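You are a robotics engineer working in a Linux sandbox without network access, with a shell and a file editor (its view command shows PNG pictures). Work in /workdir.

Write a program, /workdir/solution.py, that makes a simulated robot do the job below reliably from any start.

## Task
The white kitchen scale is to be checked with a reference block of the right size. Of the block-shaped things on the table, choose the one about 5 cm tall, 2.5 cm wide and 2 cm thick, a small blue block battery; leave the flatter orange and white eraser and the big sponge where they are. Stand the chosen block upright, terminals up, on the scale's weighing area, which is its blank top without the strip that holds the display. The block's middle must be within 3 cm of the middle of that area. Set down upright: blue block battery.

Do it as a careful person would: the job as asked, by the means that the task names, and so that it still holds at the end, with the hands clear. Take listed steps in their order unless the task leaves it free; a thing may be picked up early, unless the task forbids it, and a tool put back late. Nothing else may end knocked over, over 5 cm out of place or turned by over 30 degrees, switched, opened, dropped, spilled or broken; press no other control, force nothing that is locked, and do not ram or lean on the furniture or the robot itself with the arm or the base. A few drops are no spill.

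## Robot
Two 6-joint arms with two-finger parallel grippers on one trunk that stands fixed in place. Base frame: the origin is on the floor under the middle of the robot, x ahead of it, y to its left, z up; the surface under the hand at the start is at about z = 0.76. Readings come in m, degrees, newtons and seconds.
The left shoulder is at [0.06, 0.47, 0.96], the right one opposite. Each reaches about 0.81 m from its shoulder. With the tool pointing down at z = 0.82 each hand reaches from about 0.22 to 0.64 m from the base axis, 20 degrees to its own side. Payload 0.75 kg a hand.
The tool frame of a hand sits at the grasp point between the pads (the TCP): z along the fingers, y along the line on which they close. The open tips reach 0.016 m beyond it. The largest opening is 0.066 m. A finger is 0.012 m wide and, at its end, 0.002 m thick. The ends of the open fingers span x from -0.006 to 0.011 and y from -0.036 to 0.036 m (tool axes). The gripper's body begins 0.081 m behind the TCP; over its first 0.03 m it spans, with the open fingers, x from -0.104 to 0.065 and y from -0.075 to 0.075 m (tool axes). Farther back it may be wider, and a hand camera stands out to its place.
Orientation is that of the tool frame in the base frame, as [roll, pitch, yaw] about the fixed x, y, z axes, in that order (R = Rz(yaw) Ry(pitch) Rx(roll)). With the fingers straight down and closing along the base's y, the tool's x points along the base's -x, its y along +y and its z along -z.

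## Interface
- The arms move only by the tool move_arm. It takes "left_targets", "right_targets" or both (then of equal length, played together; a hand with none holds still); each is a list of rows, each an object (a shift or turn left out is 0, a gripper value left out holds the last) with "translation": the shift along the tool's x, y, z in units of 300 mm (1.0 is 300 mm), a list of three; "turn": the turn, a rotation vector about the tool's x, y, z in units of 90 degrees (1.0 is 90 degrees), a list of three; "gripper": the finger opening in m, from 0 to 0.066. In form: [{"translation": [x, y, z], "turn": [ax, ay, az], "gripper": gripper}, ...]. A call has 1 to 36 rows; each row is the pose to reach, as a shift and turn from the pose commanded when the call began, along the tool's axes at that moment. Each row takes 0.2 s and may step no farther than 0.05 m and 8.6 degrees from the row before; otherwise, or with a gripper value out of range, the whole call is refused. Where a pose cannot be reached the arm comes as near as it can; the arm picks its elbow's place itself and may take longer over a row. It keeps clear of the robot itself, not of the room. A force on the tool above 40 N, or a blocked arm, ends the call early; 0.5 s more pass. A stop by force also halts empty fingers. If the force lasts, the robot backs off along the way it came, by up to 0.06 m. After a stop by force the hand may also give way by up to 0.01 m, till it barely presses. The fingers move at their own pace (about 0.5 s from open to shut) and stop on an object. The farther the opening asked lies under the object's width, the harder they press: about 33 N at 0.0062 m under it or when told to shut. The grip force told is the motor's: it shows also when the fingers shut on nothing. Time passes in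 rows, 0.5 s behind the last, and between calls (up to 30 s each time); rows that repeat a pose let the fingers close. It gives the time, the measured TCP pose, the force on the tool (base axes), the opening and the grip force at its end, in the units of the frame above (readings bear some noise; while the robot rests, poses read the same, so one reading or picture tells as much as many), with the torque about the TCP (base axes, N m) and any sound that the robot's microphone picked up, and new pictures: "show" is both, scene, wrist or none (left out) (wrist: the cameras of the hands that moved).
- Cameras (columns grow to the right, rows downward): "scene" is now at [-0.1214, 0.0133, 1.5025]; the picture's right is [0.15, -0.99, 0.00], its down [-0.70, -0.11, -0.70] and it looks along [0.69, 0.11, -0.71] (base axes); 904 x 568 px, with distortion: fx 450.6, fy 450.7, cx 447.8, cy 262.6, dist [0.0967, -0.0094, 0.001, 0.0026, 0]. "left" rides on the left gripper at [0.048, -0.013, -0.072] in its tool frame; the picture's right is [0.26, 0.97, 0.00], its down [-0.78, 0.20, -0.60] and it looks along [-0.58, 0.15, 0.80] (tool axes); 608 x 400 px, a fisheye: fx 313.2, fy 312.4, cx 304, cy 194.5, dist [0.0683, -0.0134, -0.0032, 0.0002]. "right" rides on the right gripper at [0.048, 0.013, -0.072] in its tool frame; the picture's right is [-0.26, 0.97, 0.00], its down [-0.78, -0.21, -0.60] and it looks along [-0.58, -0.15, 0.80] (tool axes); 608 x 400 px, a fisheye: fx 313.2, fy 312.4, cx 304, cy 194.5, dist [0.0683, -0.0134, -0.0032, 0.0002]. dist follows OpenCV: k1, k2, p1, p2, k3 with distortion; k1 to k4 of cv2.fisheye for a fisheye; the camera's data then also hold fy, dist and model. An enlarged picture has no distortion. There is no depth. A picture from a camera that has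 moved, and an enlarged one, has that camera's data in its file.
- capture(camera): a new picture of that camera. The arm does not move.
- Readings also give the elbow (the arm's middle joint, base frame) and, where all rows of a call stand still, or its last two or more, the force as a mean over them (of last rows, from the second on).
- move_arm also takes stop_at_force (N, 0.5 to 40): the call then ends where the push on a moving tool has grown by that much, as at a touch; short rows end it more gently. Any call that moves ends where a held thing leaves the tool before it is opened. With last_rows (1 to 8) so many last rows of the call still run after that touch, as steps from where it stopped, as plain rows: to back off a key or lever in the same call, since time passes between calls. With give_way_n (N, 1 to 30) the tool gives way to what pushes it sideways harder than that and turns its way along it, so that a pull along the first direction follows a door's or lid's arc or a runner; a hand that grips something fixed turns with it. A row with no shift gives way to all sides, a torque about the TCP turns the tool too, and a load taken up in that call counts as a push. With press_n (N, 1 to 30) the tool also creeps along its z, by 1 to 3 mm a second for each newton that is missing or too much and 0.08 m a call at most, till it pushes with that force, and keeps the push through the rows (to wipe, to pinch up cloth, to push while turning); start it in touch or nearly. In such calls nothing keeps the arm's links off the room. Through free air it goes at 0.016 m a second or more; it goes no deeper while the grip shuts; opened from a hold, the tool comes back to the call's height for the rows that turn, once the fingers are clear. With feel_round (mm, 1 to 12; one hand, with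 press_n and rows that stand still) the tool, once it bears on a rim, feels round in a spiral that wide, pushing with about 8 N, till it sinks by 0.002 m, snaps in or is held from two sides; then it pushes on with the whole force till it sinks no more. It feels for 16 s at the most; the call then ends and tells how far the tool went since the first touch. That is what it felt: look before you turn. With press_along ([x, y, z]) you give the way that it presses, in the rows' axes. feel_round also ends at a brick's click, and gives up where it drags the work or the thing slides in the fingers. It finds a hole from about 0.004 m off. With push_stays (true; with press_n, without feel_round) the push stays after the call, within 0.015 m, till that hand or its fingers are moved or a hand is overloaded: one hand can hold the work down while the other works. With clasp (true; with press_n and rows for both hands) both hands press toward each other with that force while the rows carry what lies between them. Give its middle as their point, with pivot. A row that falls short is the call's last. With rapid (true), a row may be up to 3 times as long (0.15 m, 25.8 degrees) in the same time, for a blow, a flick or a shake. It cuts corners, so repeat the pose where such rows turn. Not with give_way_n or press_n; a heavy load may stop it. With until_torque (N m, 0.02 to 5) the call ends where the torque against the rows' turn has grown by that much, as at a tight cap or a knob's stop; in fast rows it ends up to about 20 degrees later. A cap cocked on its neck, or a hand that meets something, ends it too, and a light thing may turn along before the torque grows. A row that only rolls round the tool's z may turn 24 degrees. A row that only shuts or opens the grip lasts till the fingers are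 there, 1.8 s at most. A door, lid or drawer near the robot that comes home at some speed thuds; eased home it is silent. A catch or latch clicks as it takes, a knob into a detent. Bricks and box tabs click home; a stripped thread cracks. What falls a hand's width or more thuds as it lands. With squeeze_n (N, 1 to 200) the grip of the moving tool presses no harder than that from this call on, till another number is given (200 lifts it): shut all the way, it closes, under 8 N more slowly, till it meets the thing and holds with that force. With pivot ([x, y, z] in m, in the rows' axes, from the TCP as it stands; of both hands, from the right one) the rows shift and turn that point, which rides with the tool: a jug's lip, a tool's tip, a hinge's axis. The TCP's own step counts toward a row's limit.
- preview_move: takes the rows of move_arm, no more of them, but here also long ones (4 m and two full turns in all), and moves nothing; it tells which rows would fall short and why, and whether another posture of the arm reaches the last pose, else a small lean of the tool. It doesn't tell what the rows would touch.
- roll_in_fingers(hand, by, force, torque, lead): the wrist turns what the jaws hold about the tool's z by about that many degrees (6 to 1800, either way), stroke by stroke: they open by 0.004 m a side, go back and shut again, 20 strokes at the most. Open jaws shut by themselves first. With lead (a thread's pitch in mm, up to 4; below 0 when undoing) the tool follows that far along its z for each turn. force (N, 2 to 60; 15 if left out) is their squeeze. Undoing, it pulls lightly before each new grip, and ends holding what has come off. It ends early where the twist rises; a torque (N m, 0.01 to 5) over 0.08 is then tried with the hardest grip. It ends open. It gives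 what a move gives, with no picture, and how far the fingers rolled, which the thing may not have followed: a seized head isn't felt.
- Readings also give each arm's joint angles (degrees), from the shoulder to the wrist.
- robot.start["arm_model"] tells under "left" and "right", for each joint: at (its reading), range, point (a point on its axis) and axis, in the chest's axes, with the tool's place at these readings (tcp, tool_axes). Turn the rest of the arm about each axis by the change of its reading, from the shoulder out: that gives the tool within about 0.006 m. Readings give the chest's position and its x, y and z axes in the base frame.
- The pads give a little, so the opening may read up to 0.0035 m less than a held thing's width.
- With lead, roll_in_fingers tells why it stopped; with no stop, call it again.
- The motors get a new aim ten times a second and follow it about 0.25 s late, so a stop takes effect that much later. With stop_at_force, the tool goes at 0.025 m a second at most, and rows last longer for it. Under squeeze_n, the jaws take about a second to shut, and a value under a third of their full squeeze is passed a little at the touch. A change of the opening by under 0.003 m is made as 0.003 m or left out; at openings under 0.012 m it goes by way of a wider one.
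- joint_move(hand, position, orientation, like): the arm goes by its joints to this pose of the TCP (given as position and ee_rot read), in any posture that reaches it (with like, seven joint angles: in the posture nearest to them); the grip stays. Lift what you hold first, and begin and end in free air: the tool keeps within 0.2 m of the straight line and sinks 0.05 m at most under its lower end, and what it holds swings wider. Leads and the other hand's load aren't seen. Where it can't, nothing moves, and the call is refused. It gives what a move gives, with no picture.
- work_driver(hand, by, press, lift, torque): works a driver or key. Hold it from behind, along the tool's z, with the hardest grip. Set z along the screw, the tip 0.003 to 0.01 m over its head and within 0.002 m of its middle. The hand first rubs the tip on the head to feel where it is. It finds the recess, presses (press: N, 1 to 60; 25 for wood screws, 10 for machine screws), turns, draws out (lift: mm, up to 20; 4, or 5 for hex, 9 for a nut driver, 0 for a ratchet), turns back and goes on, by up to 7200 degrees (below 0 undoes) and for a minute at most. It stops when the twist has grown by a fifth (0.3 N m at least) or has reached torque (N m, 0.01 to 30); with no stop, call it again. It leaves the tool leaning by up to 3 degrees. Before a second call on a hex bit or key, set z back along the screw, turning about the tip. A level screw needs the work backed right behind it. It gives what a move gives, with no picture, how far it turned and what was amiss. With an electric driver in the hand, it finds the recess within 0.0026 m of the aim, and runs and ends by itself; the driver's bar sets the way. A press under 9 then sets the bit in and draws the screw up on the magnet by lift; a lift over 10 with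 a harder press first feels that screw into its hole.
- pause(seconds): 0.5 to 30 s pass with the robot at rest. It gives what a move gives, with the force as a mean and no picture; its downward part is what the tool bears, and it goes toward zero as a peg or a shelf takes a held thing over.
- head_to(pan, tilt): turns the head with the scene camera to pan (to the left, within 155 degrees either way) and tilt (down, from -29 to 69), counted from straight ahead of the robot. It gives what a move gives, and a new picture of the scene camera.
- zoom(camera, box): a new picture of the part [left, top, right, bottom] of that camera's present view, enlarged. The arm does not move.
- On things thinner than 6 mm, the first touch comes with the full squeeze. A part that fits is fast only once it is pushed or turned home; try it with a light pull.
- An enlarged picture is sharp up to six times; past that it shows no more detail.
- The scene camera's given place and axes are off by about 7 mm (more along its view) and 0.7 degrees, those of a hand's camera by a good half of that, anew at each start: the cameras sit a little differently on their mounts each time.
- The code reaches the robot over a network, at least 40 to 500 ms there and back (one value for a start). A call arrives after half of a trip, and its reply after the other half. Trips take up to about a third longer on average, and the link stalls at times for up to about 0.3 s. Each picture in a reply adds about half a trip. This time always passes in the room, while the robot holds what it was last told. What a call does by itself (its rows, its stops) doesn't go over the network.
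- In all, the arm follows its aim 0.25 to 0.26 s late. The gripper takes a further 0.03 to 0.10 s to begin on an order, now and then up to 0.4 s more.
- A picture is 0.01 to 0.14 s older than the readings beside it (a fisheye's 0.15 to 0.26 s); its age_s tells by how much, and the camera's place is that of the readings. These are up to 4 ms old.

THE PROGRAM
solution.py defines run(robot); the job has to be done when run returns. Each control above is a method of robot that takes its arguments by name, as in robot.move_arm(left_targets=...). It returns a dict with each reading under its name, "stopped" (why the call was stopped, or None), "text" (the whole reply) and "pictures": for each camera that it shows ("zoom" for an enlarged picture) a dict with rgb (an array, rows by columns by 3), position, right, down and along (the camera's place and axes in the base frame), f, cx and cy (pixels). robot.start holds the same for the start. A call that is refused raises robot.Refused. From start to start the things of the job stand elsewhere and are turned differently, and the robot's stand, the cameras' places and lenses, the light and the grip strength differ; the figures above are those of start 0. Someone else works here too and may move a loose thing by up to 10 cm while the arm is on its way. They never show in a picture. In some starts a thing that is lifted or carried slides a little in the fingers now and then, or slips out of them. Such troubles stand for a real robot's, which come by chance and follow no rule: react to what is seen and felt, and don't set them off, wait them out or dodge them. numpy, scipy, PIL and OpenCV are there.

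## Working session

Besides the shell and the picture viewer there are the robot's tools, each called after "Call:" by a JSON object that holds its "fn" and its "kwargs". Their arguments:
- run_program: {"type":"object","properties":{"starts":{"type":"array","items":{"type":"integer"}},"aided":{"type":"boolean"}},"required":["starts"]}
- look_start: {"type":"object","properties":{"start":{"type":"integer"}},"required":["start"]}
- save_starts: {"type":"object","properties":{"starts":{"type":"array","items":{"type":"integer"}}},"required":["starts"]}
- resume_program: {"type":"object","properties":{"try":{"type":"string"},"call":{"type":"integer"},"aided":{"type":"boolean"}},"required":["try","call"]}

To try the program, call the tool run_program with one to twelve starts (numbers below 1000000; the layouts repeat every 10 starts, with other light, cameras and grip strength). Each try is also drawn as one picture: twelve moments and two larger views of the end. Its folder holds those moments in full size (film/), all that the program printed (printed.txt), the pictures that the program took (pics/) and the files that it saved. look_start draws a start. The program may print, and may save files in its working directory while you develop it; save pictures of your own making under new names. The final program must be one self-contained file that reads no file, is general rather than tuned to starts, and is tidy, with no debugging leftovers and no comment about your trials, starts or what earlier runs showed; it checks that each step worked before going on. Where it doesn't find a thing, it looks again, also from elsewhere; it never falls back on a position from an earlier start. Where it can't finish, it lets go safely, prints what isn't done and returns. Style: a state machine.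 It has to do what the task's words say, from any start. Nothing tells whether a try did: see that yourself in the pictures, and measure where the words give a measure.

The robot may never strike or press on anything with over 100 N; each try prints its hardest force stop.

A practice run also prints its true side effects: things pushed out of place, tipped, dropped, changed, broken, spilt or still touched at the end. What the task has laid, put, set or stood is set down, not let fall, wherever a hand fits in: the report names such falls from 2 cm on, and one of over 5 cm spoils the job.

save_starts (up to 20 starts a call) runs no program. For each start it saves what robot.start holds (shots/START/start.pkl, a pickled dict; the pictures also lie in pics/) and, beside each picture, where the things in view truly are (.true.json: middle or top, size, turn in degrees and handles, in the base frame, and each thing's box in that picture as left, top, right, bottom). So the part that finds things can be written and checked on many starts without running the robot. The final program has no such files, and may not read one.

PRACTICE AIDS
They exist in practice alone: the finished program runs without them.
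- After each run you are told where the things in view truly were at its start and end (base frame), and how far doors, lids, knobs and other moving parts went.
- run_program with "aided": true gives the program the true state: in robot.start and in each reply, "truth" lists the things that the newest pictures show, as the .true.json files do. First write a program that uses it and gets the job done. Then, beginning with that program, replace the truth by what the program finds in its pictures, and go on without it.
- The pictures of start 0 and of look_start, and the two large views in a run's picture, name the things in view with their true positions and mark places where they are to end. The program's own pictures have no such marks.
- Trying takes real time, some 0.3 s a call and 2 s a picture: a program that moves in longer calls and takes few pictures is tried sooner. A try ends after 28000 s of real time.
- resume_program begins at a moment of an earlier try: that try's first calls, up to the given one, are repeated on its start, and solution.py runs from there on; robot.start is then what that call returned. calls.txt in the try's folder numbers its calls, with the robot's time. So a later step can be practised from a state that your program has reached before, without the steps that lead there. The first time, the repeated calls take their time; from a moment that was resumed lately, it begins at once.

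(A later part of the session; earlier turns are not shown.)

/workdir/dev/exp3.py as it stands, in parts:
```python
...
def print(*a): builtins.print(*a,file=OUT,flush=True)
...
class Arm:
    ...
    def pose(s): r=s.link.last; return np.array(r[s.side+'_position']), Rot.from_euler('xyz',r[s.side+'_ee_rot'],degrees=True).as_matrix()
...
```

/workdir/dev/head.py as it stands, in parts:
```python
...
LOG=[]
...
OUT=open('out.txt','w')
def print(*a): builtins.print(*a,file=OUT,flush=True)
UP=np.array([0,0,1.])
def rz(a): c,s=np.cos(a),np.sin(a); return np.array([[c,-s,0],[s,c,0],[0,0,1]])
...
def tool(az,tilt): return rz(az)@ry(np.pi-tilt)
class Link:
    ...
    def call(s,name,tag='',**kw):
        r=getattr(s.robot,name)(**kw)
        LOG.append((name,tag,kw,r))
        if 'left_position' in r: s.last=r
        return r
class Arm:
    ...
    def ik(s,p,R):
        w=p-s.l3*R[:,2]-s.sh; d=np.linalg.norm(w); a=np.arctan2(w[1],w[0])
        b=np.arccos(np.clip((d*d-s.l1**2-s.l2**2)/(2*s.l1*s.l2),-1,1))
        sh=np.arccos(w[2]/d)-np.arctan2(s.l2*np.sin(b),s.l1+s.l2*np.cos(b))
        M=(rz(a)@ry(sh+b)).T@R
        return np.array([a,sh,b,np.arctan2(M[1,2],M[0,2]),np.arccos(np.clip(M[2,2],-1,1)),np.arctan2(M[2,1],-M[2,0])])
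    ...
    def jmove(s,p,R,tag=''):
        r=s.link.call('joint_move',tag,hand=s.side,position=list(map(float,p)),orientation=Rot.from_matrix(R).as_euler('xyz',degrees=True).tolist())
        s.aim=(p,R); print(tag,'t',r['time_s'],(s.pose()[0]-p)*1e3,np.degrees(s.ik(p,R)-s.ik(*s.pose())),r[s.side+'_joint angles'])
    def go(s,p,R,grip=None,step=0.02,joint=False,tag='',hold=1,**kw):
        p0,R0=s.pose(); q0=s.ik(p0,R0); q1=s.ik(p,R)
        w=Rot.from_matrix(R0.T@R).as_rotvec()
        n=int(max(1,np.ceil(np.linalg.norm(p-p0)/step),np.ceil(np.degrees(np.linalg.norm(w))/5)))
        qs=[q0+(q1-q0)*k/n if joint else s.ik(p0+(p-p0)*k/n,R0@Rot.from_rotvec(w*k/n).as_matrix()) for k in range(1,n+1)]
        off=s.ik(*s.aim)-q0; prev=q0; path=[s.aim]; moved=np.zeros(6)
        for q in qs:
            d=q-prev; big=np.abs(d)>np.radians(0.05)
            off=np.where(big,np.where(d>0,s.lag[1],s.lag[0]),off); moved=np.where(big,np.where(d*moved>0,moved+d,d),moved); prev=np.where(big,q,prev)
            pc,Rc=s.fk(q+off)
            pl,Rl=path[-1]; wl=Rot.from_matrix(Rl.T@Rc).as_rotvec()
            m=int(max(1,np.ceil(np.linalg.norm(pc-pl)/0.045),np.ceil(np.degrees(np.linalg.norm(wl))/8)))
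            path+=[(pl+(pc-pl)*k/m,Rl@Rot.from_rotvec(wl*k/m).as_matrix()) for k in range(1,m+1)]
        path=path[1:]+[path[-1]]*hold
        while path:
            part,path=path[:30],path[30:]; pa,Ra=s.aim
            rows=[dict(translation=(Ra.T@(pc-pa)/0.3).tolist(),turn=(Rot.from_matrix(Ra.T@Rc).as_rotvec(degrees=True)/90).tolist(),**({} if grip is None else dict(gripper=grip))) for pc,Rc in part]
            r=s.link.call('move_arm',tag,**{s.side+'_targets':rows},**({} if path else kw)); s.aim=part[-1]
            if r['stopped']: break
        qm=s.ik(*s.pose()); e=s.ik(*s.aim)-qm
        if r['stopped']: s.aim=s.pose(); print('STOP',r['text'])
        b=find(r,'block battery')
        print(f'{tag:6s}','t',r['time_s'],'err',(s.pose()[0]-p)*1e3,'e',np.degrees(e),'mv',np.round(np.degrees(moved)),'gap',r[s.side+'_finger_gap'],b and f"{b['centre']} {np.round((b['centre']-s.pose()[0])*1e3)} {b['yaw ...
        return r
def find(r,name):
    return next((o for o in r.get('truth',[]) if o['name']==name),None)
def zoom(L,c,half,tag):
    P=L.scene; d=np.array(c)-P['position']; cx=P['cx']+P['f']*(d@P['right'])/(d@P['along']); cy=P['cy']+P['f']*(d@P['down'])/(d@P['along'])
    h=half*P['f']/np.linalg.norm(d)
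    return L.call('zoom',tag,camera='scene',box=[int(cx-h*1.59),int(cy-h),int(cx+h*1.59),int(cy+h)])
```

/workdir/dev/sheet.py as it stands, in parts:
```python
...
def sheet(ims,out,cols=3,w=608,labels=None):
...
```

```bash
cd /workdir; python3 - <<'EOF'
import pickle,sys,numpy as np
sys.path.insert(0,'dev'); from kin import *; from sheet import sheet
L=pickle.load(open('runs/006_start1/log.pkl','rb')); ims=[];lab=[];o=[]
for n,t,kw,r in L:
    if t in('close','lift','rnd'):
        b=[o for o in r['truth'] if o['name']=='block battery'][0]; p,R=pose(r,'left')
        o.append(f"{r['time_s']}:{np.round(R.T@(b['centre']-p)*1e3).astype(int).tolist()}")
        if 'left' in r.get('pictures',{}): ims.append(r['pictures']['left']['rgb']); lab.append(f"{r['time_s']} gap {r['left_finger_gap']} F {r['left_finger_force']}")
print(' '.join(o[:14]), '...', ' '.join(o[14::6]))
sheet(ims,'dev/a.png',3,400,lab)
EOF
```

```text
13.6:[4, -10, 2] 15.9:[3, -7, 2] 17.6:[3, -3, 2] 20.2:[3, 2, 4] 22.0:[3, -2, 3] 23.1:[3, -3, 3] 26.3:[3, -2, 7] 29.4:[4, -2, 6] 32.2:[8, -5, 11] 33.5:[9, -4, 12] 35.8:[9, -4, 13] 39.8:[4, -6, 7] 41.2:[4, -9, 7] 42.5:[4, -8, 6] ... 45.1:[3, -9, 6] 59.8:[12, -5, 18] 70.9:[9, -2, 13] 87.5:[10, -8, 15] 100.0:[9, -4, 13] 111.8:[8, -4, 13]
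```

View /workdir/dev/a.png

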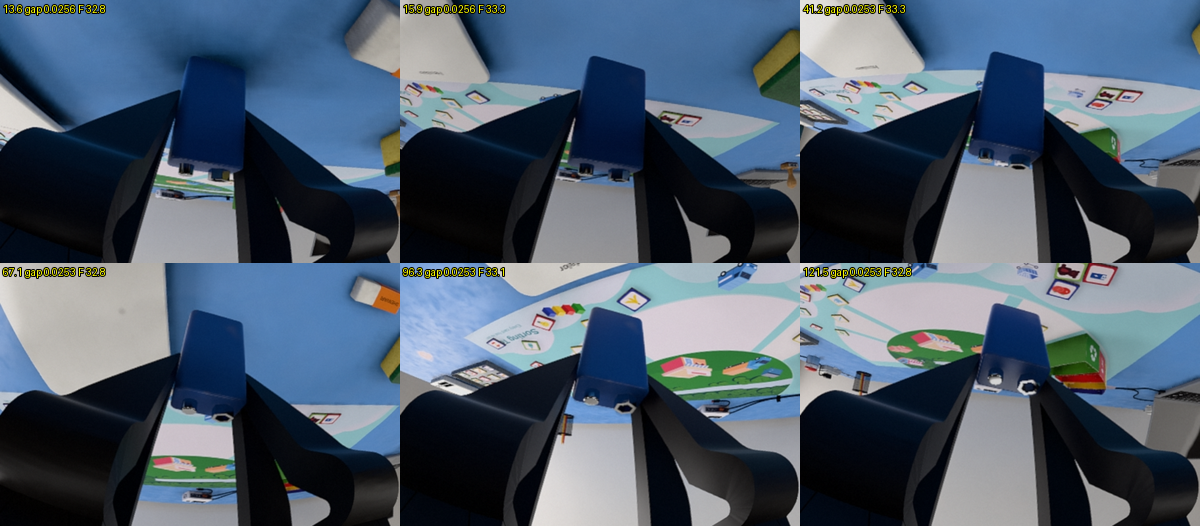

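```bash
cd /workdir; cat dev/head.py > dev/exp4.py; cat >> dev/exp4.py <<'EOF'
def run(robot):
    L=Link(robot); a=Arm(L,'left'); ra=Arm(L,'right')
    PK=np.array([0.32,0.42,1.03]),tool(-0.2,0)
    try:
        ra.jmove(np.array([0.32,-0.42,1.03]),tool(0.2,0),'parkR'); a.jmove(*PK,'parkL')
        r=L.call('head_to','survey',pan=0,tilt=50); L.scene=r['pictures']['scene']
        pan=find(r,'kitchen scale pan'); zoom(L,np.array(pan['top'])-[.02,0,0],0.14,'scale')
        t=np.array(pan['top']); az2=np.arctan2(t[1]-.47,t[0]-.06)
        for attempt in range(3):
            b=find(r,'block battery'); pan=find(r,'kitchen scale pan'); print(b,pan)
            zoom(L,b['centre'],0.07,'bat')
            if attempt==0: a.go(t+rz(az2)@[-0.12,0,0.17],tool(az2,np.radians(20)),joint=True,step=0.035,tag='look',show='wrist')
            c=np.array(b['centre']); az0=np.degrees(np.arctan2(c[1]-.47,c[0]-.06))
            az=np.radians(az0+((b['yaw']-az0+45)%90-45)); T=np.radians(43)
            R=tool(az,T); g=c+[0,0,0.011]
            a.go(g-R[:,2]*0.09+UP*0.02,R,joint=True,step=0.03,tag='pre',grip=0.066,show='wrist')
            r=a.go(g-R[:,2]*0.05,R,tag='pre5',show='wrist')
            b2=find(r,'block battery')
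            if b2 and np.linalg.norm(b2['centre']-c)<0.01: break
            print('MOVED',b,b2)
            a.go(*PK,joint=True,step=0.035,tag='park'); r=L.call('capture','survey',camera='scene')
        r=a.go(g,R,tag='at',step=0.012,show='wrist')
        r=L.call('move_arm','close',left_targets=[dict(gripper=0.0)]*2,show='wrist'); print(find(r,'block battery'),r['left_finger_gap'],r['left_finger_force'])
        r=a.go(a.pose()[0]+[0,0,0.045],R,tag='lift',step=0.012,show='both')
        pan=find(r,'kitchen scale pan') or pan
        t=np.array(pan['top'])+[0,0,0.035]; az2=np.arctan2(t[1]-.47,t[0]-.06); R2=tool(az2,T)
        if r['left_finger_gap']>0.01 and not r['stopped']:
            r=a.go(t+[0,0,0.03],R2,tag='over',step=0.02,show='wrist')
        if r['left_finger_gap']>0.01 and not r['stopped']:
            for k in range(12):
                p,Rn=a.pose(); r=a.go(np.r_[t[:2],p[2]-0.004],R2,tag='down',hold=0)
                if p[2]-a.pose()[0][2]<0.0015: break
            r=L.call('move_arm','open',left_targets=[dict(gripper=0.06)]*2,show='wrist'); print(find(r,'block battery'),r['left_position'])
        else:
            print('LOST',r['stopped'],r['text']); r=L.call('move_arm','lost',left_targets=[dict(gripper=0.06)]*2,show='both'); print('LOST',find(r,'block battery'))
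        p,Rn=a.pose()
        r=a.go(p-Rn[:,2]*0.08+UP*0.02,Rn,tag='back',step=0.015)
        a.go(*PK,joint=True,step=0.035,tag='park'); r=L.call('capture','final',camera='scene')
        b=find(r,'block battery'); print(b)
        if b: zoom(L,b['centre'],0.07,'bat')
    finally:
        pickle.dump(LOG,open('log.pkl','wb'))
EOF
cp dev/exp4.py solution.py
```

```text
(no output)
```

Call:
{"fn": "run_program", "kwargs": {"starts": [4,6,8,9,11,12,13,15,16,18], "aided": true}}

```text
start 4: the program ran to its end; ended at 37 s after 20 calls; force stops 0; side effects: none; picture: runs/007_start4/film.png
truly, at the start (base frame, m): block battery middle [0.365, 0.121, 0.784], turned -11.0 degrees; kitchen scale pan top [0.488, -0.05, 0.778], turned -90.0 degrees; pencil eraser middle [0.42, 0.23, 0.766], turned -90.0 degrees; kitchen scale tare button middle [0.384, -0.105, 0.779], slid to -0.0 (shut 0.0, open 0.002); sponge middle [0.48, 0.35, 0.776]; kitchen scale middle [0.47, -0.05, 0.769], turned -90.0 degrees; teddy card middle [0.638, 0.261, 0.762], turned -92.0 degrees; battery card middle [0.639, 0.292, 0.762], turned -91.0 degrees; tomato card middle [0.672, 0.258, 0.762], turned -105.0 degrees; light bulb card middle [0.64, -0.165, 0.762], turned -57.0 degrees; banana peel card middle [0.645, -0.025, 0.762], turned -59.0 degrees; cracked cup card middle [0.675, -0.095, 0.762], turned -89.0 degrees
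truly, at the end (base frame, m): block battery middle [0.49, -0.036, 0.802], turned -45.0 degrees; kitchen scale pan top [0.488, -0.05, 0.778], turned -90.0 degrees; sponge middle [0.48, 0.35, 0.776]; pencil eraser middle [0.42, 0.23, 0.766], turned -90.0 degrees; kitchen scale tare button middle [0.384, -0.105, 0.779], slid to -0.0 (shut 0.0, open 0.002); battery card middle [0.639, 0.292, 0.762], turned -91.0 degrees; apple core card middle [0.65, -0.3, 0.762], turned -82.0 degrees; teddy card middle [0.638, 0.261, 0.762], turned -92.0 degrees
truly, parts that move: kitchen scale tare button slides from 0 (shut) to 2 (open) mm: -0 at the start, -0 to -0 on the way, -0 at the end

start 6: the program ran to its end; ended at 33 s after 20 calls; force stops 0; side effects: none; picture: runs/007_start6/film.png
truly, at the start (base frame, m): block battery middle [0.46, 0.092, 0.784], turned 137.0 degrees; kitchen scale pan top [0.438, -0.15, 0.778], turned -90.0 degrees; pencil eraser middle [0.37, 0.13, 0.766], turned -90.0 degrees; kitchen scale tare button middle [0.334, -0.205, 0.779], slid to -0.0 (shut 0.0, open 0.002); kitchen scale middle [0.42, -0.15, 0.769], turned -90.0 degrees; sponge middle [0.43, 0.25, 0.776]; teddy card middle [0.588, 0.161, 0.762], turned -92.0 degrees; light bulb card middle [0.59, -0.265, 0.762], turned -57.0 degrees; banana peel card middle [0.595, -0.125, 0.762], turned -59.0 degrees; battery card middle [0.589, 0.192, 0.762], turned -91.0 degrees; cracked cup card middle [0.625, -0.195, 0.762], turned -89.0 degrees; tomato card middle [0.622, 0.158, 0.762], turned -105.0 degrees; bottle card middle [0.635, -0.335, 0.762], turned -119.0 degrees; apple core card middle [0.6, -0.4, 0.762], turned -82.0 degrees; toothbrush card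 middle [0.685, -0.255, 0.762], turned -99.0 degrees
truly, at the end (base frame, m): block battery middle [0.432, -0.162, 0.802], turned 123.0 degrees; kitchen scale pan top [0.438, -0.15, 0.778], turned -90.0 degrees; sponge middle [0.43, 0.25, 0.776]; kitchen scale tare button middle [0.334, -0.205, 0.779], slid to -0.0 (shut 0.0, open 0.002); kitchen scale middle [0.42, -0.15, 0.769], turned -90.0 degrees; apple core card middle [0.6, -0.4, 0.762], turned -82.0 degrees; pencil eraser middle [0.37, 0.13, 0.766], turned -90.0 degrees; light bulb card middle [0.59, -0.265, 0.762], turned -57.0 degrees; bottle card middle [0.635, -0.335, 0.762], turned -119.0 degrees; battery card middle [0.589, 0.192, 0.762], turned -91.0 degrees
truly, parts that move: kitchen scale tare button slides from 0 (shut) to 2 (open) mm: -0 at the start, -0 to -0 on the way, -0 at the end

start 8: the program ran to its end; ended at 35 s after 20 calls; force stops 0; side effects: none; picture: runs/007_start8/film.png
truly, at the start (base frame, m): block battery middle [0.494, 0.203, 0.784], turned 155.0 degrees; kitchen scale pan top [0.438, -0.05, 0.778], turned -90.0 degrees; kitchen scale tare button middle [0.334, -0.105, 0.779], slid to -0.0 (shut 0.0, open 0.002); kitchen scale middle [0.42, -0.05, 0.769], turned -90.0 degrees; pencil eraser middle [0.37, 0.23, 0.766], turned -90.0 degrees; sponge middle [0.43, 0.35, 0.776]; teddy card middle [0.588, 0.261, 0.762], turned -92.0 degrees; battery card middle [0.589, 0.292, 0.762], turned -91.0 degrees; tomato card middle [0.622, 0.258, 0.762], turned -105.0 degrees; banana peel card middle [0.595, -0.025, 0.762], turned -59.0 degrees; light bulb card middle [0.59, -0.165, 0.762], turned -57.0 degrees
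truly, at the end (base frame, m): block battery middle [0.439, -0.045, 0.802], turned 129.0 degrees; kitchen scale pan top [0.438, -0.05, 0.778], turned -90.0 degrees; sponge middle [0.43, 0.35, 0.776]; pencil eraser middle [0.37, 0.23, 0.766], turned -90.0 degrees; kitchen scale tare button middle [0.334, -0.105, 0.779], slid to -0.0 (shut 0.0, open 0.002); apple core card middle [0.6, -0.3, 0.762], turned -82.0 degrees; battery card middle [0.589, 0.292, 0.762], turned -91.0 degrees; teddy card middle [0.588, 0.261, 0.762], turned -92.0 degrees; fish bone card middle [0.671, -0.426, 0.763], turned -83.0 degrees; tomato card middle [0.622, 0.258, 0.762], turned -105.0 degrees; plaster card middle [0.671, -0.475, 0.763], turned -89.0 degrees; bottle card middle [0.635, -0.235, 0.762], turned -119.0 degrees
truly, parts that move: kitchen scale tare button slides from 0 (shut) to 2 (open) mm: -0 at the start, -0 to -0 on the way, -0 at the end

start 9: the program ran to its end; ended at 30 s after 16 calls; force stops 0; side effects: block battery tipped; picture: runs/007_start9/film.png
truly, at the start (base frame, m): block battery middle [0.507, 0.188, 0.784], turned 101.0 degrees; kitchen scale pan top [0.438, -0.15, 0.778], turned -90.0 degrees; kitchen scale tare button middle [0.334, -0.205, 0.779], slid to -0.0 (shut 0.0, open 0.002); sponge middle [0.43, 0.25, 0.776]; kitchen scale middle [0.42, -0.15, 0.769], turned -90.0 degrees; pencil eraser middle [0.37, 0.13, 0.766], turned -90.0 degrees; battery card middle [0.589, 0.192, 0.762], turned -91.0 degrees; teddy card middle [0.588, 0.161, 0.762], turned -92.0 degrees; banana peel card middle [0.595, -0.125, 0.762], turned -59.0 degrees; tomato card middle [0.622, 0.158, 0.762], turned -105.0 degrees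; light bulb card middle [0.59, -0.265, 0.762], turned -57.0 degrees; cracked cup card middle [0.625, -0.195, 0.762], turned -89.0 degrees; cigarette end card middle [0.725, 0.13, 0.762], turned -121.0 degrees; bottle card middle [0.635, -0.335, 0.762], turned -119.0 degrees; toothbrush card middle [0.685, -0.255, 0.762], turned -99.0 degrees
truly, at the end (base frame, m): block battery middle [0.496, 0.186, 0.769], turned 88.0 degrees; kitchen scale pan top [0.438, -0.15, 0.778], turned -90.0 degrees; kitchen scale tare button middle [0.334, -0.205, 0.779], slid to -0.0 (shut 0.0, open 0.002); sponge middle [0.43, 0.25, 0.776]; kitchen scale middle [0.42, -0.15, 0.769], turned -90.0 degrees; apple core card middle [0.6, -0.4, 0.762], turned -82.0 degrees; pencil eraser middle [0.37, 0.13, 0.766], turned -90.0 degrees; light bulb card middle [0.59, -0.265, 0.762], turned -57.0 degrees; bottle card middle [0.635, -0.335, 0.762], turned -119.0 degrees; fish bone card middle [0.671, -0.527, 0.763], turned -83.0 degrees; battery card middle [0.589, 0.192, 0.762], turned -91.0 degrees
truly, parts that move: kitchen scale tare button slides from 0 (shut) to 2 (open) mm: -0 at the start, -0 to -0 on the way, -0 at the end

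start 11: the program ran to its end; ended at 26 s after 16 calls; force stops 0; side effects: block battery tipped; picture: runs/007_start11/film.png
truly, at the start (base frame, m): block battery middle [0.42, 0.166, 0.784], turned 85.0 degrees; kitchen scale pan top [0.438, -0.05, 0.778], turned -90.0 degrees; kitchen scale tare button middle [0.334, -0.105, 0.779], slid to -0.0 (shut 0.0, open 0.002); kitchen scale middle [0.42, -0.05, 0.769], turned -90.0 degrees; pencil eraser middle [0.37, 0.23, 0.766], turned -90.0 degrees; banana peel card middle [0.595, -0.025, 0.762], turned -59.0 degrees; light bulb card middle [0.59, -0.165, 0.762], turned -57.0 degrees; sponge middle [0.43, 0.35, 0.776]; cracked cup card middle [0.625, -0.095, 0.762], turned -89.0 degrees; bottle card middle [0.635, -0.235, 0.762], turned -119.0 degrees; teddy card middle [0.588, 0.261, 0.762], turned -92.0 degrees; apple core card middle [0.6, -0.3, 0.762], turned -82.0 degrees; toothbrush card middle [0.685, -0.155, 0.762], turned -99.0 degrees; battery card middle [0.589, 0.292, 0.762], turned -91.0 degrees; tomato card middle [0.622, 0.258, 0.762], turned -105.0 degrees
truly, at the end (base frame, m): block battery middle [0.412, 0.144, 0.769], turned 101.0 degrees; kitchen scale pan top [0.438, -0.05, 0.778], turned -90.0 degrees; sponge middle [0.43, 0.35, 0.776]; pencil eraser middle [0.37, 0.23, 0.766], turned -90.0 degrees; kitchen scale tare button middle [0.334, -0.105, 0.779], slid to -0.0 (shut 0.0, open 0.002); apple core card middle [0.6, -0.3, 0.762], turned -82.0 degrees; battery card middle [0.589, 0.292, 0.762], turned -91.0 degrees; teddy card middle [0.588, 0.261, 0.762], turned -92.0 degrees; fish bone card middle [0.671, -0.426, 0.763], turned -83.0 degrees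; plaster card middle [0.671, -0.475, 0.763], turned -89.0 degrees; tomato card middle [0.622, 0.258, 0.762], turned -105.0 degrees; paint tin card middle [0.671, -0.524, 0.763], turned -83.0 degrees; bottle card middle [0.635, -0.235, 0.762], turned -119.0 degrees
truly, parts that move: kitchen scale tare button slides from 0 (shut) to 2 (open) mm: -0 at the start, -0 to -0 on the way, -0 at the end

start 12: the program ran to its end; ended at 31 s after 16 calls; force stops 0; side effects: block battery tipped; picture: runs/007_start12/film.png
truly, at the start (base frame, m): block battery middle [0.507, 0.115, 0.784], turned -164.0 degrees; kitchen scale pan top [0.438, -0.15, 0.778], turned -90.0 degrees; pencil eraser middle [0.37, 0.13, 0.766], turned -90.0 degrees; sponge middle [0.43, 0.25, 0.776]; kitchen scale tare button middle [0.334, -0.205, 0.779], slid to -0.0 (shut 0.0, open 0.002); kitchen scale middle [0.42, -0.15, 0.769], turned -90.0 degrees; teddy card middle [0.588, 0.161, 0.762], turned -92.0 degrees; battery card middle [0.589, 0.192, 0.762], turned -91.0 degrees; tomato card middle [0.622, 0.158, 0.762], turned -105.0 degrees; light bulb card middle [0.59, -0.265, 0.762], turned -57.0 degrees; banana peel card middle [0.595, -0.125, 0.762], turned -59.0 degrees; cracked cup card middle [0.625, -0.195, 0.762], turned -89.0 degrees; bottle card middle [0.635, -0.335, 0.762], turned -119.0 degrees; apple core card middle [0.6, -0.4, 0.762], turned -82.0 degrees; toothbrush card middle [0.685, -0.255, 0.762], turned -99.0 degrees; cigarette end card middle [0.725, 0.13, 0.762], turned -121.0 degrees
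truly, at the end (base frame, m): block battery middle [0.526, 0.119, 0.769], turned 149.0 degrees; kitchen scale pan top [0.438, -0.15, 0.778], turned -90.0 degrees; kitchen scale tare button middle [0.334, -0.205, 0.779], slid to -0.0 (shut 0.0, open 0.002); sponge middle [0.43, 0.25, 0.776]; kitchen scale middle [0.42, -0.15, 0.769], turned -90.0 degrees; apple core card middle [0.6, -0.4, 0.762], turned -82.0 degrees; pencil eraser middle [0.37, 0.13, 0.766], turned -90.0 degrees; light bulb card middle [0.59, -0.265, 0.762], turned -57.0 degrees; bottle card middle [0.635, -0.335, 0.762], turned -119.0 degrees
truly, parts that move: kitchen scale tare button slides from 0 (shut) to 2 (open) mm: -0 at the start, -0 to -0 on the way, -0 at the end

start 13: the program ran to its end; ended at 32 s after 20 calls; force stops 0; side effects: none; picture: runs/007_start13/film.png
truly, at the start (base frame, m): block battery middle [0.37, 0.125, 0.784], turned 50.0 degrees; kitchen scale pan top [0.438, -0.05, 0.778], turned -90.0 degrees; pencil eraser middle [0.37, 0.23, 0.766], turned -90.0 degrees; sponge middle [0.43, 0.35, 0.776]; kitchen scale tare button middle [0.334, -0.105, 0.779], slid to -0.0 (shut 0.0, open 0.002); teddy card middle [0.588, 0.261, 0.762], turned -92.0 degrees; kitchen scale middle [0.42, -0.05, 0.769], turned -90.0 degrees; battery card middle [0.589, 0.292, 0.762], turned -91.0 degrees; tomato card middle [0.622, 0.258, 0.762], turned -105.0 degrees; banana peel card middle [0.595, -0.025, 0.762], turned -59.0 degrees; cigarette end card middle [0.725, 0.23, 0.762], turned -121.0 degrees
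truly, at the end (base frame, m): block battery middle [0.434, -0.061, 0.802], turned 29.0 degrees; kitchen scale pan top [0.438, -0.05, 0.778], turned -90.0 degrees; sponge middle [0.43, 0.35, 0.776]; pencil eraser middle [0.37, 0.23, 0.766], turned -90.0 degrees; kitchen scale tare button middle [0.334, -0.105, 0.779], slid to -0.0 (shut 0.0, open 0.002); apple core card middle [0.6, -0.3, 0.762], turned -82.0 degrees; battery card middle [0.589, 0.292, 0.762], turned -91.0 degrees; teddy card middle [0.588, 0.261, 0.762], turned -92.0 degrees; tomato card middle [0.622, 0.258, 0.762], turned -105.0 degrees; fish bone card middle [0.671, -0.426, 0.763], turned -83.0 degrees; plaster card middle [0.671, -0.475, 0.763], turned -89.0 degrees; bottle card middle [0.635, -0.235, 0.762], turned -119.0 degrees
truly, parts that move: kitchen scale tare button slides from 0 (shut) to 2 (open) mm: -0 at the start, -0 to -0 on the way, -0 at the end

start 15: the program ran to its end; ended at 41 s after 19 calls; force stops 0; side effects: none; picture: runs/007_start15/film.png
truly, at the start (base frame, m): block battery middle [0.421, 0.17, 0.784], turned -112.0 degrees; kitchen scale pan top [0.438, -0.15, 0.778], turned -90.0 degrees; kitchen scale tare button middle [0.334, -0.205, 0.779], slid to -0.0 (shut 0.0, open 0.002); pencil eraser middle [0.37, 0.13, 0.766], turned -90.0 degrees; kitchen scale middle [0.42, -0.15, 0.769], turned -90.0 degrees; sponge middle [0.43, 0.25, 0.776]; teddy card middle [0.588, 0.161, 0.762], turned -92.0 degrees; battery card middle [0.589, 0.192, 0.762], turned -91.0 degrees; banana peel card middle [0.595, -0.125, 0.762], turned -59.0 degrees; tomato card middle [0.622, 0.158, 0.762], turned -105.0 degrees; light bulb card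 middle [0.59, -0.265, 0.762], turned -57.0 degrees; cracked cup card middle [0.625, -0.195, 0.762], turned -89.0 degrees
truly, at the end (base frame, m): block battery middle [0.439, -0.146, 0.802], turned -142.0 degrees; kitchen scale pan top [0.438, -0.15, 0.778], turned -90.0 degrees; kitchen scale tare button middle [0.334, -0.205, 0.779], slid to -0.0 (shut 0.0, open 0.002); sponge middle [0.439, 0.252, 0.776]; kitchen scale middle [0.42, -0.15, 0.769], turned -90.0 degrees; apple core card middle [0.6, -0.4, 0.762], turned -82.0 degrees; pencil eraser middle [0.37, 0.13, 0.766], turned -90.0 degrees; light bulb card middle [0.59, -0.265, 0.762], turned -57.0 degrees; bottle card middle [0.635, -0.335, 0.762], turned -119.0 degrees; battery card middle [0.589, 0.192, 0.762], turned -91.0 degrees
truly, parts that move: kitchen scale tare button slides from 0 (shut) to 2 (open) mm: -0 at the start, -0 to -0 on the way, -0 at the end

start 16: the program ran to its end; ended at 32 s after 20 calls; force stops 0; side effects: none; picture: runs/007_start16/film.png
truly, at the start (base frame, m): block battery middle [0.46, 0.092, 0.784], turned 137.0 degrees; kitchen scale pan top [0.438, -0.15, 0.778], turned -90.0 degrees; kitchen scale tare button middle [0.334, -0.205, 0.779], slid to -0.0 (shut 0.0, open 0.002); kitchen scale middle [0.42, -0.15, 0.769], turned -90.0 degrees; pencil eraser middle [0.37, 0.13, 0.766], turned -90.0 degrees; sponge middle [0.43, 0.25, 0.776]; light bulb card middle [0.59, -0.265, 0.762], turned -57.0 degrees; banana peel card middle [0.595, -0.125, 0.762], turned -59.0 degrees; teddy card middle [0.588, 0.161, 0.762], turned -92.0 degrees; cracked cup card middle [0.625, -0.195, 0.762], turned -89.0 degrees; battery card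 middle [0.589, 0.192, 0.762], turned -91.0 degrees; tomato card middle [0.622, 0.158, 0.762], turned -105.0 degrees; bottle card middle [0.635, -0.335, 0.762], turned -119.0 degrees; apple core card middle [0.6, -0.4, 0.762], turned -82.0 degrees; toothbrush card middle [0.685, -0.255, 0.762], turned -99.0 degrees; cigarette end card middle [0.725, 0.13, 0.762], turned -121.0 degrees
truly, at the end (base frame, m): block battery middle [0.432, -0.162, 0.802], turned 122.0 degrees; kitchen scale pan top [0.438, -0.15, 0.778], turned -90.0 degrees; sponge middle [0.43, 0.25, 0.776]; kitchen scale tare button middle [0.334, -0.205, 0.779], slid to -0.0 (shut 0.0, open 0.002); kitchen scale middle [0.42, -0.15, 0.769], turned -90.0 degrees; apple core card middle [0.6, -0.4, 0.762], turned -82.0 degrees; pencil eraser middle [0.37, 0.13, 0.766], turned -90.0 degrees; light bulb card middle [0.59, -0.265, 0.762], turned -57.0 degrees; bottle card middle [0.635, -0.335, 0.762], turned -119.0 degrees; battery card middle [0.589, 0.192, 0.762], turned -91.0 degrees
truly, parts that move: kitchen scale tare button slides from 0 (shut) to 2 (open) mm: -0 at the start, -0 to -0 on the way, -0 at the end

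start 18: the program ran to its end; ended at 36 s after 20 calls; force stops 0; side effects: none; picture: runs/007_start18/film.png
truly, at the start (base frame, m): block battery middle [0.494, 0.203, 0.784], turned 155.0 degrees; kitchen scale pan top [0.438, -0.05, 0.778], turned -90.0 degrees; kitchen scale tare button middle [0.334, -0.105, 0.779], slid to -0.0 (shut 0.0, open 0.002); kitchen scale middle [0.42, -0.05, 0.769], turned -90.0 degrees; pencil eraser middle [0.37, 0.23, 0.766], turned -90.0 degrees; sponge middle [0.43, 0.35, 0.776]; light bulb card middle [0.59, -0.165, 0.762], turned -57.0 degrees; banana peel card middle [0.595, -0.025, 0.762], turned -59.0 degrees; cracked cup card middle [0.625, -0.095, 0.762], turned -89.0 degrees; teddy card middle [0.588, 0.261, 0.762], turned -92.0 degrees; battery card middle [0.589, 0.292, 0.762], turned -91.0 degrees; bottle card middle [0.635, -0.235, 0.762], turned -119.0 degrees; apple core card middle [0.6, -0.3, 0.762], turned -82.0 degrees; tomato card middle [0.622, 0.258, 0.762], turned -105.0 degrees; toothbrush card middle [0.685, -0.155, 0.762], turned -99.0 degrees
truly, at the end (base frame, m): block battery middle [0.439, -0.043, 0.802], turned 124.0 degrees; kitchen scale pan top [0.438, -0.05, 0.778], turned -90.0 degrees; sponge middle [0.43, 0.35, 0.776]; pencil eraser middle [0.37, 0.23, 0.766], turned -90.0 degrees; battery card middle [0.589, 0.292, 0.762], turned -91.0 degrees; kitchen scale tare button middle [0.334, -0.105, 0.779], slid to -0.0 (shut 0.0, open 0.002); apple core card middle [0.6, -0.3, 0.762], turned -82.0 degrees; teddy card middle [0.588, 0.261, 0.762], turned -92.0 degrees; tomato card middle [0.622, 0.258, 0.762], turned -105.0 degrees; fish bone card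 middle [0.671, -0.427, 0.763], turned -83.0 degrees; plaster card middle [0.671, -0.476, 0.763], turned -89.0 degrees; bottle card middle [0.635, -0.235, 0.762], turned -119.0 degrees
truly, parts that move: kitchen scale tare button slides from 0 (shut) to 2 (open) mm: -0 at the start, -0 to -0 on the way, -0 at the end
```

```bash
cd /workdir; python3 - <<'EOF'
import pickle,sys,numpy as np
sys.path.insert(0,'dev'); from kin import *; from sheet import sheet
ims=[];lab=[]
for s in (9,11,12):
    L=pickle.load(open(f'runs/007_start{s}/log.pkl','rb'))
    for n,t,kw,r in L:
        if t in('pre5','at','close','lift','over','lost'):
            b=[o for o in r['truth'] if o['name']=='block battery']; 
            print(s,t,r['time_s'],r['left_position'],r['left_finger_gap'],r['stopped'],b and (b[0]['centre'],b[0]['yaw'],b[0]['tilt']), r.get('sound',''))
            if t in ('at','close','lift'): ims.append(r['pictures']['left']['rgb']); lab.append(f'{s} {t}')
            if r['stopped']: print([l for l in r['text'].split('\n') if not l.startswith(('left','right','chest','head','time'))])
        if t=='bat': z=r['pictures']['zoom']['rgb']
    ims.append(z); lab.append('end')
print(b)
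sheet(ims,'dev/a.png',4,400,lab)
EOF
```

```text
9 pre5 15.0 [0.4735, 0.1803, 0.8259] 0.066 None ([0.507, 0.188, 0.784], 101.0, 0) 
9 at 16.8 [0.5068, 0.186, 0.7883] 0.066 None ([0.507, 0.188, 0.784], 101.0, 0) 
9 close 18.4 [0.5082, 0.1851, 0.7888] 0.0259 None ([0.507, 0.177, 0.785], 94.0, 2) 
9 lift 20.8 [0.5057, 0.1861, 0.8277] 0.0 stopped in row 5 (left hand): the held thing left the tool; the commanded pose is now the measured one ([0.496, 0.186, 0.769], 88.0, 90) 
['stopped in row 5 (left hand): the held thing left the tool; the commanded pose is now the measured one']
9 lost 23.0 [0.5055, 0.1861, 0.8275] 0.0595 None ([0.496, 0.186, 0.769], 88.0, 90) 
11 pre5 13.2 [0.3854, 0.1677, 0.8277] 0.0659 None ([0.42, 0.166, 0.784], 85.0, 0) 
11 at 15.0 [0.4186, 0.1655, 0.7902] 0.0659 None ([0.42, 0.166, 0.784], 85.0, 0) 
11 close 16.6 [0.419, 0.1651, 0.7905] 0.0254 None ([0.415, 0.151, 0.784], 79.0, 0) 
11 lift 18.7 [0.4177, 0.1672, 0.8347] 0.0 stopped in row 5 (left hand): the held thing left the tool; the commanded pose is now the measured one ([0.412, 0.144, 0.769], 101.0, 90) 
['stopped in row 5 (left hand): the held thing left the tool; the commanded pose is now the measured one']
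11 lost 20.4 [0.4175, 0.1679, 0.8346] 0.0605 None ([0.412, 0.144, 0.769], 101.0, 90) 
12 pre5 14.4 [0.498, 0.1499, 0.8249] 0.066 None ([0.507, 0.115, 0.784], -164.0, 0) 
12 at 16.4 [0.5055, 0.1166, 0.7881] 0.066 None ([0.507, 0.115, 0.784], -164.0, 0) 
12 close 18.1 [0.5062, 0.1149, 0.7884] 0.0255 None ([0.499, 0.115, 0.784], -173.0, 0) 
12 lift 20.7 [0.5038, 0.1172, 0.8251] 0.0 stopped in row 5 (left hand): the held thing left the tool; the commanded pose is now the measured one ([0.526, 0.119, 0.769], 149.0, 90) 
['stopped in row 5 (left hand): the held thing left the tool; the commanded pose is now the measured one']
12 lost 22.6 [0.5038, 0.1171, 0.8252] 0.06 None ([0.526, 0.119, 0.769], 149.0, 90) 
[{'name': 'block battery', 'centre': [0.526, 0.119, 0.769], 'size': [0.026, 0.018, 0.048], 'yaw': 149.0, 'tilt': 90, 'foot_top_z': [0.76, 0.777]}]
```

View /workdir/dev/a.png

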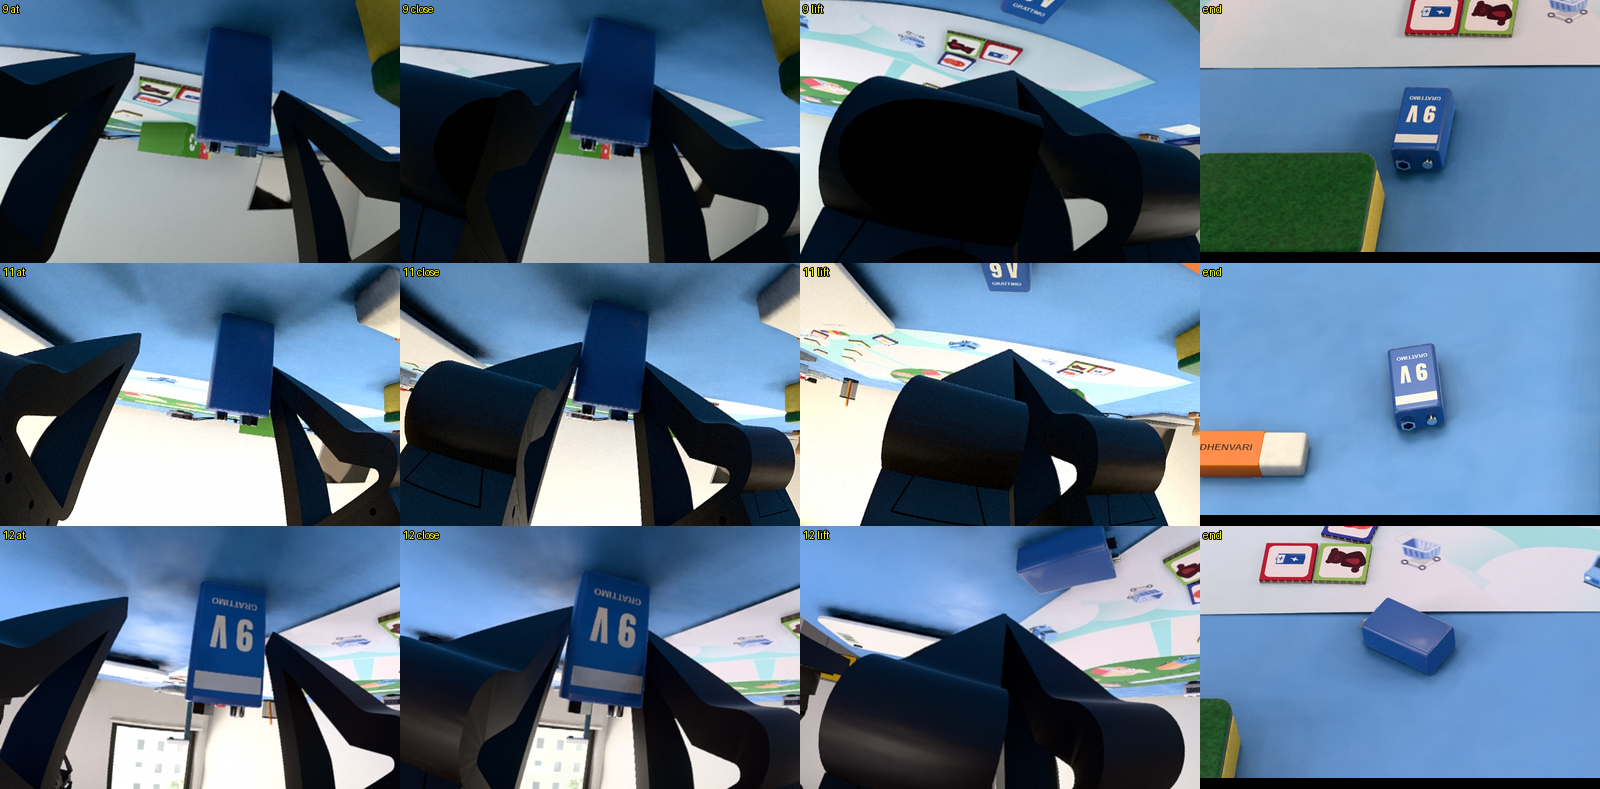

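```bash
cd /workdir; cat dev/head.py > dev/exp5.py; cat >> dev/exp5.py <<'EOF'
def run(robot):
    L=Link(robot); a=Arm(L,'left'); ra=Arm(L,'right')
    try:
        ra.jmove(np.array([0.32,-0.42,1.03]),tool(0.2,0),'parkR'); a.jmove(np.array([0.32,0.42,1.03]),tool(-0.2,0),'parkL')
        r=L.call('head_to','survey',pan=0,tilt=45); L.scene=r['pictures']['scene']
        p=np.array([0.46,0.0,0.92]); v=p+[0,0.08,0]-L.scene['position']; v/=np.linalg.norm(v)
        z=np.array([0,-1.,0]); z-=v*(z@v); z/=np.linalg.norm(z)
        for y in (v,np.cross(z,v)):
            if y[0]<0: y=-y
            R=np.c_[np.cross(y,z),y,z]
            a.go(p,R,joint=True,step=0.03,tag='side',hold=3); zoom(L,p+[0,0.08,0],0.14,'hand')
        r=L.call('preview_move','pv',left_targets=[dict(translation=[0,0,0.1]),dict(translation=[0,0,1.5])]); print(r['text'])
    finally:
        pickle.dump(LOG,open('log.pkl','wb'))
EOF
cp dev/exp5.py solution.py
cat > dev/an4.py <<'EOF'
import pickle,sys,glob,numpy as np,os
os.chdir('/tmp'); exec(open('/workdir/dev/head.py').read().replace("def print(*a): builtins.print(*a,file=OUT,flush=True)","")); os.chdir('/workdir')
D=[]
for f in sorted(glob.glob('runs/00[567]_*/log.pkl')):
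    L=pickle.load(open(f,'rb'))
    class RB: start=L[0][3]
    lk=Link(RB); a=Arm(lk,'left'); prev=None
    for n,t,kw,r in L[1:]:
        if 'left_position' not in r: continue
        lk.last=r
        if n=='joint_move' and kw['hand']=='left': a.aim=(np.array(kw['position']),Rot.from_euler('xyz',kw['orientation'],degrees=True).as_matrix())
        if 'left_targets' in kw:
            if r['stopped']: a.aim=a.pose(); continue
            p,R=a.aim; qs=[a.ik(p,R)]
            for row in kw['left_targets']:
                a.aim=(p+R@np.array(row.get('translation',[0,0,0]))*.3,R@Rot.from_rotvec(np.array(row.get('turn',[0,0,0]))*90,degrees=True).as_matrix()); qs.append(a.ik(*a.aim))
            qs=np.degrees(qs); qm=np.degrees(a.ik(*a.pose())); k=min(len(qs),5)
            if t not in('down','close','open','lost','low'):
              p,R=a.pose(); D.append((f,t,qs[-1]-qm,qs[-1]-qs[-k],qm,np.hypot(*(p-a.sh)[:2]),np.hypot(*(p-a.l3*R[:,2]-a.sh)[:2]),(qs[-2]-qs[-3]) if len(qs)>2 else 0*qm))
E=np.array([d[2] for d in D]);M=np.array([d[3] for d in D]);Q=np.array([d[4] for d in D]);rw=np.array([d[6] for d in D]);V=np.array([d[7] for d in D])
for j in range(6):
    for sg in(-1,1):
        m=(M[:,j]*sg>2.5)&(Q[:,4]>25)
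        A=np.c_[np.ones(m.sum()),rw[m]-0.45,np.abs(V[m,j])]; c=np.linalg.lstsq(A,E[m,j],rcond=None)[0]
        print(j,sg,m.sum(),'mean %.2f sd %.2f'%(E[m,j].mean(),E[m,j].std()),'fit(1,r,v)',c,'res %.2f'%(E[m,j]-A@c).std(),'by run',np.array([np.median(E[m&np.array([d[0]==f for d in D]),j]) for f in sorted(glob.glob('runs/006_*/log.pkl'))]))
EOF
python3 dev/an4.py
```

```text
0 -1 59 mean -0.16 sd 0.16 fit(1,r,v) [-0.11  0.21 -0.03] res 0.15 by run [-0.16 -0.19 -0.1  -0.12]
0 1 55 mean 0.01 sd 0.67 fit(1,r,v) [ 0.33  1.71 -0.12] res 0.62 by run [0.14 0.25 0.13 0.14]
1 -1 77 mean -2.14 sd 0.88 fit(1,r,v) [-2.57 -6.94  0.01] res 0.52 by run [-2.48 -2.36 -2.56 -2.47]
1 1 95 mean -0.30 sd 0.24 fit(1,r,v) [-0.34 -1.54  0.03] res 0.21 by run [-0.3  -0.35 -0.2  -0.34]
2 -1 112 mean -0.89 sd 0.40 fit(1,r,v) [-0.83 -0.32 -0.02] res 0.40 by run [-0.92 -0.82 -1.04 -0.81]
2 1 71 mean -0.14 sd 1.24 fit(1,r,v) [-0.3   2.58  0.08] res 1.20 by run [-0.21  0.21  0.08  0.14]
3 -1 73 mean -0.22 sd 0.30 fit(1,r,v) [-0.11 -0.23 -0.03] res 0.30 by run [-0.19 -0.27 -0.29 -0.27]
3 1 76 mean 0.23 sd 0.35 fit(1,r,v) [0.06 0.28 0.05] res 0.34 by run [0.22 0.3  0.15 0.11]
4 -1 77 mean -0.29 sd 0.32 fit(1,r,v) [-0.09 -0.27 -0.08] res 0.30 by run [-0.27 -0.45 -0.27 -0.36]
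4 1 83 mean 0.38 sd 1.15 fit(1,r,v) [-0.3  -3.52  0.21] res 1.05 by run [0.18 0.3  0.33 0.22]
5 -1 89 mean -0.14 sd 0.39 fit(1,r,v) [ 0.06 -0.13 -0.04] res 0.38 by run [-0.02 -0.25 -0.1  -0.05]
5 1 69 mean 0.23 sd 0.37 fit(1,r,v) [0.05 0.47 0.03] res 0.36 by run [0.22 0.33 0.3  0.21]
```

Call:
{"fn": "run_program", "kwargs": {"starts": [10], "aided": true}}

```text
start 10: the program ran to its end; ended at 20 s after 9 calls; force stops 0; side effects: none; picture: runs/008_start10/film.png
truly, at the start (base frame, m): block battery middle [0.379, 0.098, 0.784], turned -36.0 degrees; kitchen scale pan top [0.438, -0.05, 0.778], turned -90.0 degrees; kitchen scale tare button middle [0.334, -0.105, 0.779], slid to -0.0 (shut 0.0, open 0.002); kitchen scale middle [0.42, -0.05, 0.769], turned -90.0 degrees; pencil eraser middle [0.37, 0.23, 0.766], turned -90.0 degrees; light bulb card middle [0.59, -0.165, 0.762], turned -57.0 degrees; sponge middle [0.43, 0.35, 0.776]; banana peel card middle [0.595, -0.025, 0.762], turned -59.0 degrees; cracked cup card middle [0.625, -0.095, 0.762], turned -89.0 degrees; bottle card middle [0.635, -0.235, 0.762], turned -119.0 degrees; apple core card middle [0.6, -0.3, 0.762], turned -82.0 degrees; teddy card middle [0.588, 0.261, 0.762], turned -92.0 degrees; battery card middle [0.589, 0.292, 0.762], turned -91.0 degrees; toothbrush card middle [0.685, -0.155, 0.762], turned -99.0 degrees; tomato card middle [0.622, 0.258, 0.762], turned -105.0 degrees
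truly, at the end (base frame, m): block battery middle [0.379, 0.098, 0.784], turned -36.0 degrees; kitchen scale pan top [0.438, -0.05, 0.778], turned -90.0 degrees; kitchen scale middle [0.42, -0.05, 0.769], turned -90.0 degrees; kitchen scale tare button middle [0.334, -0.105, 0.779], slid to -0.0 (shut 0.0, open 0.002); banana peel card middle [0.595, -0.025, 0.762], turned -59.0 degrees; cracked cup card middle [0.625, -0.095, 0.762], turned -89.0 degrees; light bulb card middle [0.59, -0.165, 0.762], turned -57.0 degrees; pencil eraser middle [0.37, 0.23, 0.766], turned -90.0 degrees; toothbrush card middle [0.685, -0.155, 0.762], turned -99.0 degrees; bottle card middle [0.635, -0.235, 0.762], turned -119.0 degrees; teddy card middle [0.588, 0.261, 0.762], turned -92.0 degrees; tomato card middle [0.622, 0.258, 0.762], turned -105.0 degrees; apple core card middle [0.6, -0.3, 0.762], turned -82.0 degrees; battery card middle [0.589, 0.292, 0.762], turned -91.0 degrees; sponge middle [0.43, 0.35, 0.776]; printed play mat middle [0.8, 0.05, 0.76], its own corners [[0.55, 0.45, 0.761], [0.55, -0.35, 0.762], [1.05, -0.35, 0.76], [1.05, 0.45, 0.76]], 100% lying open
truly, parts that move: kitchen scale tare button slides from 0 (shut) to 2 (open) mm: -0 at the start, -0 to -0 on the way, -0 at the end
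```

```bash
cd /workdir; tail -4 runs/008_start10/out.txt | cut -c1-400; python3 - <<'EOF'
import pickle,sys,numpy as np,cv2
sys.path.insert(0,'dev'); from kin import *; from sheet import sheet
L=pickle.load(open('runs/008_start10/log.pkl','rb')); ims=[]; k=0
for n,t,kw,r in L:
    if t=='side': p,R=pose(r,'left')
    if t=='hand':
        c=r['pictures']['zoom']; im=np.clip(255*(c['rgb']/255.)**0.6,0,255).astype(np.uint8)
        def pr(x):
            d=p+R@np.array(x)-c['position']; return int(c['cx']+c['f']*(d@c['right'])/(d@c['along'])),int(c['cy']+c['f']*(d@c['down'])/(d@c['along']))
        v=lambda a,z:[a,0,z] if k==0 else [0,a,z]
        for a in np.arange(-.12,.121,.02): cv2.line(im,pr(v(a,.02)),pr(v(a,-.22)),(255,0,0) if abs(a)<1e-6 else (255,255,0),1); cv2.putText(im,f'{a*1000:.0f}',pr(v(a,.04)),0,.45,(255,0,0),1)
        for z in np.arange(-.22,.021,.02): cv2.line(im,pr(v(-.12,z)),pr(v(.12,z)),(255,0,0) if abs(z)<1e-6 else (255,255,0),1); cv2.putText(im,f'{z*1000:.0f}',pr(v(.125,z)),0,.4,(255,0,0),1)
        ims.append(im); k+=1
sheet(ims,'dev/a.png',2,860)
EOF
```

```text
parkL t 3.2 [ 1.2 -1.4 -6.1] [ 0.33 -1.42  0.09 -0.11 -0.17  0.4 ] [11.2, -16.0, 0.0, 113.9, -0.1, 83.7, -0.2]
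side   t 9.8 err [  1.5   2.  -10.3] e [-0.22 -0.31 -1.02 -0.25  0.11  0.03] mv [ -24.   60.  -25. -116.  -24.   93.] gap 0.0659 [0.379, 0.098, 0.784] [ -83.   96. -126.] -36.0 0
side   t 19.4 err [-2.2 -0.5 -4.8] e [-0.03 -2.62 -0.7   0.72  0.11 -2.26] mv [  -0.   -1.   -0.    0.    1. -270.] gap 0.0659 [0.379, 0.098, 0.784] [ -79.   98. -131.] -36.0 0
left hand would fall short: row 1, 2 (row 1: joint 6 at its end (1 is at the shoulder); short by 0.011 m and 1.0 degrees; no clear posture reaches the last pose from here)
```

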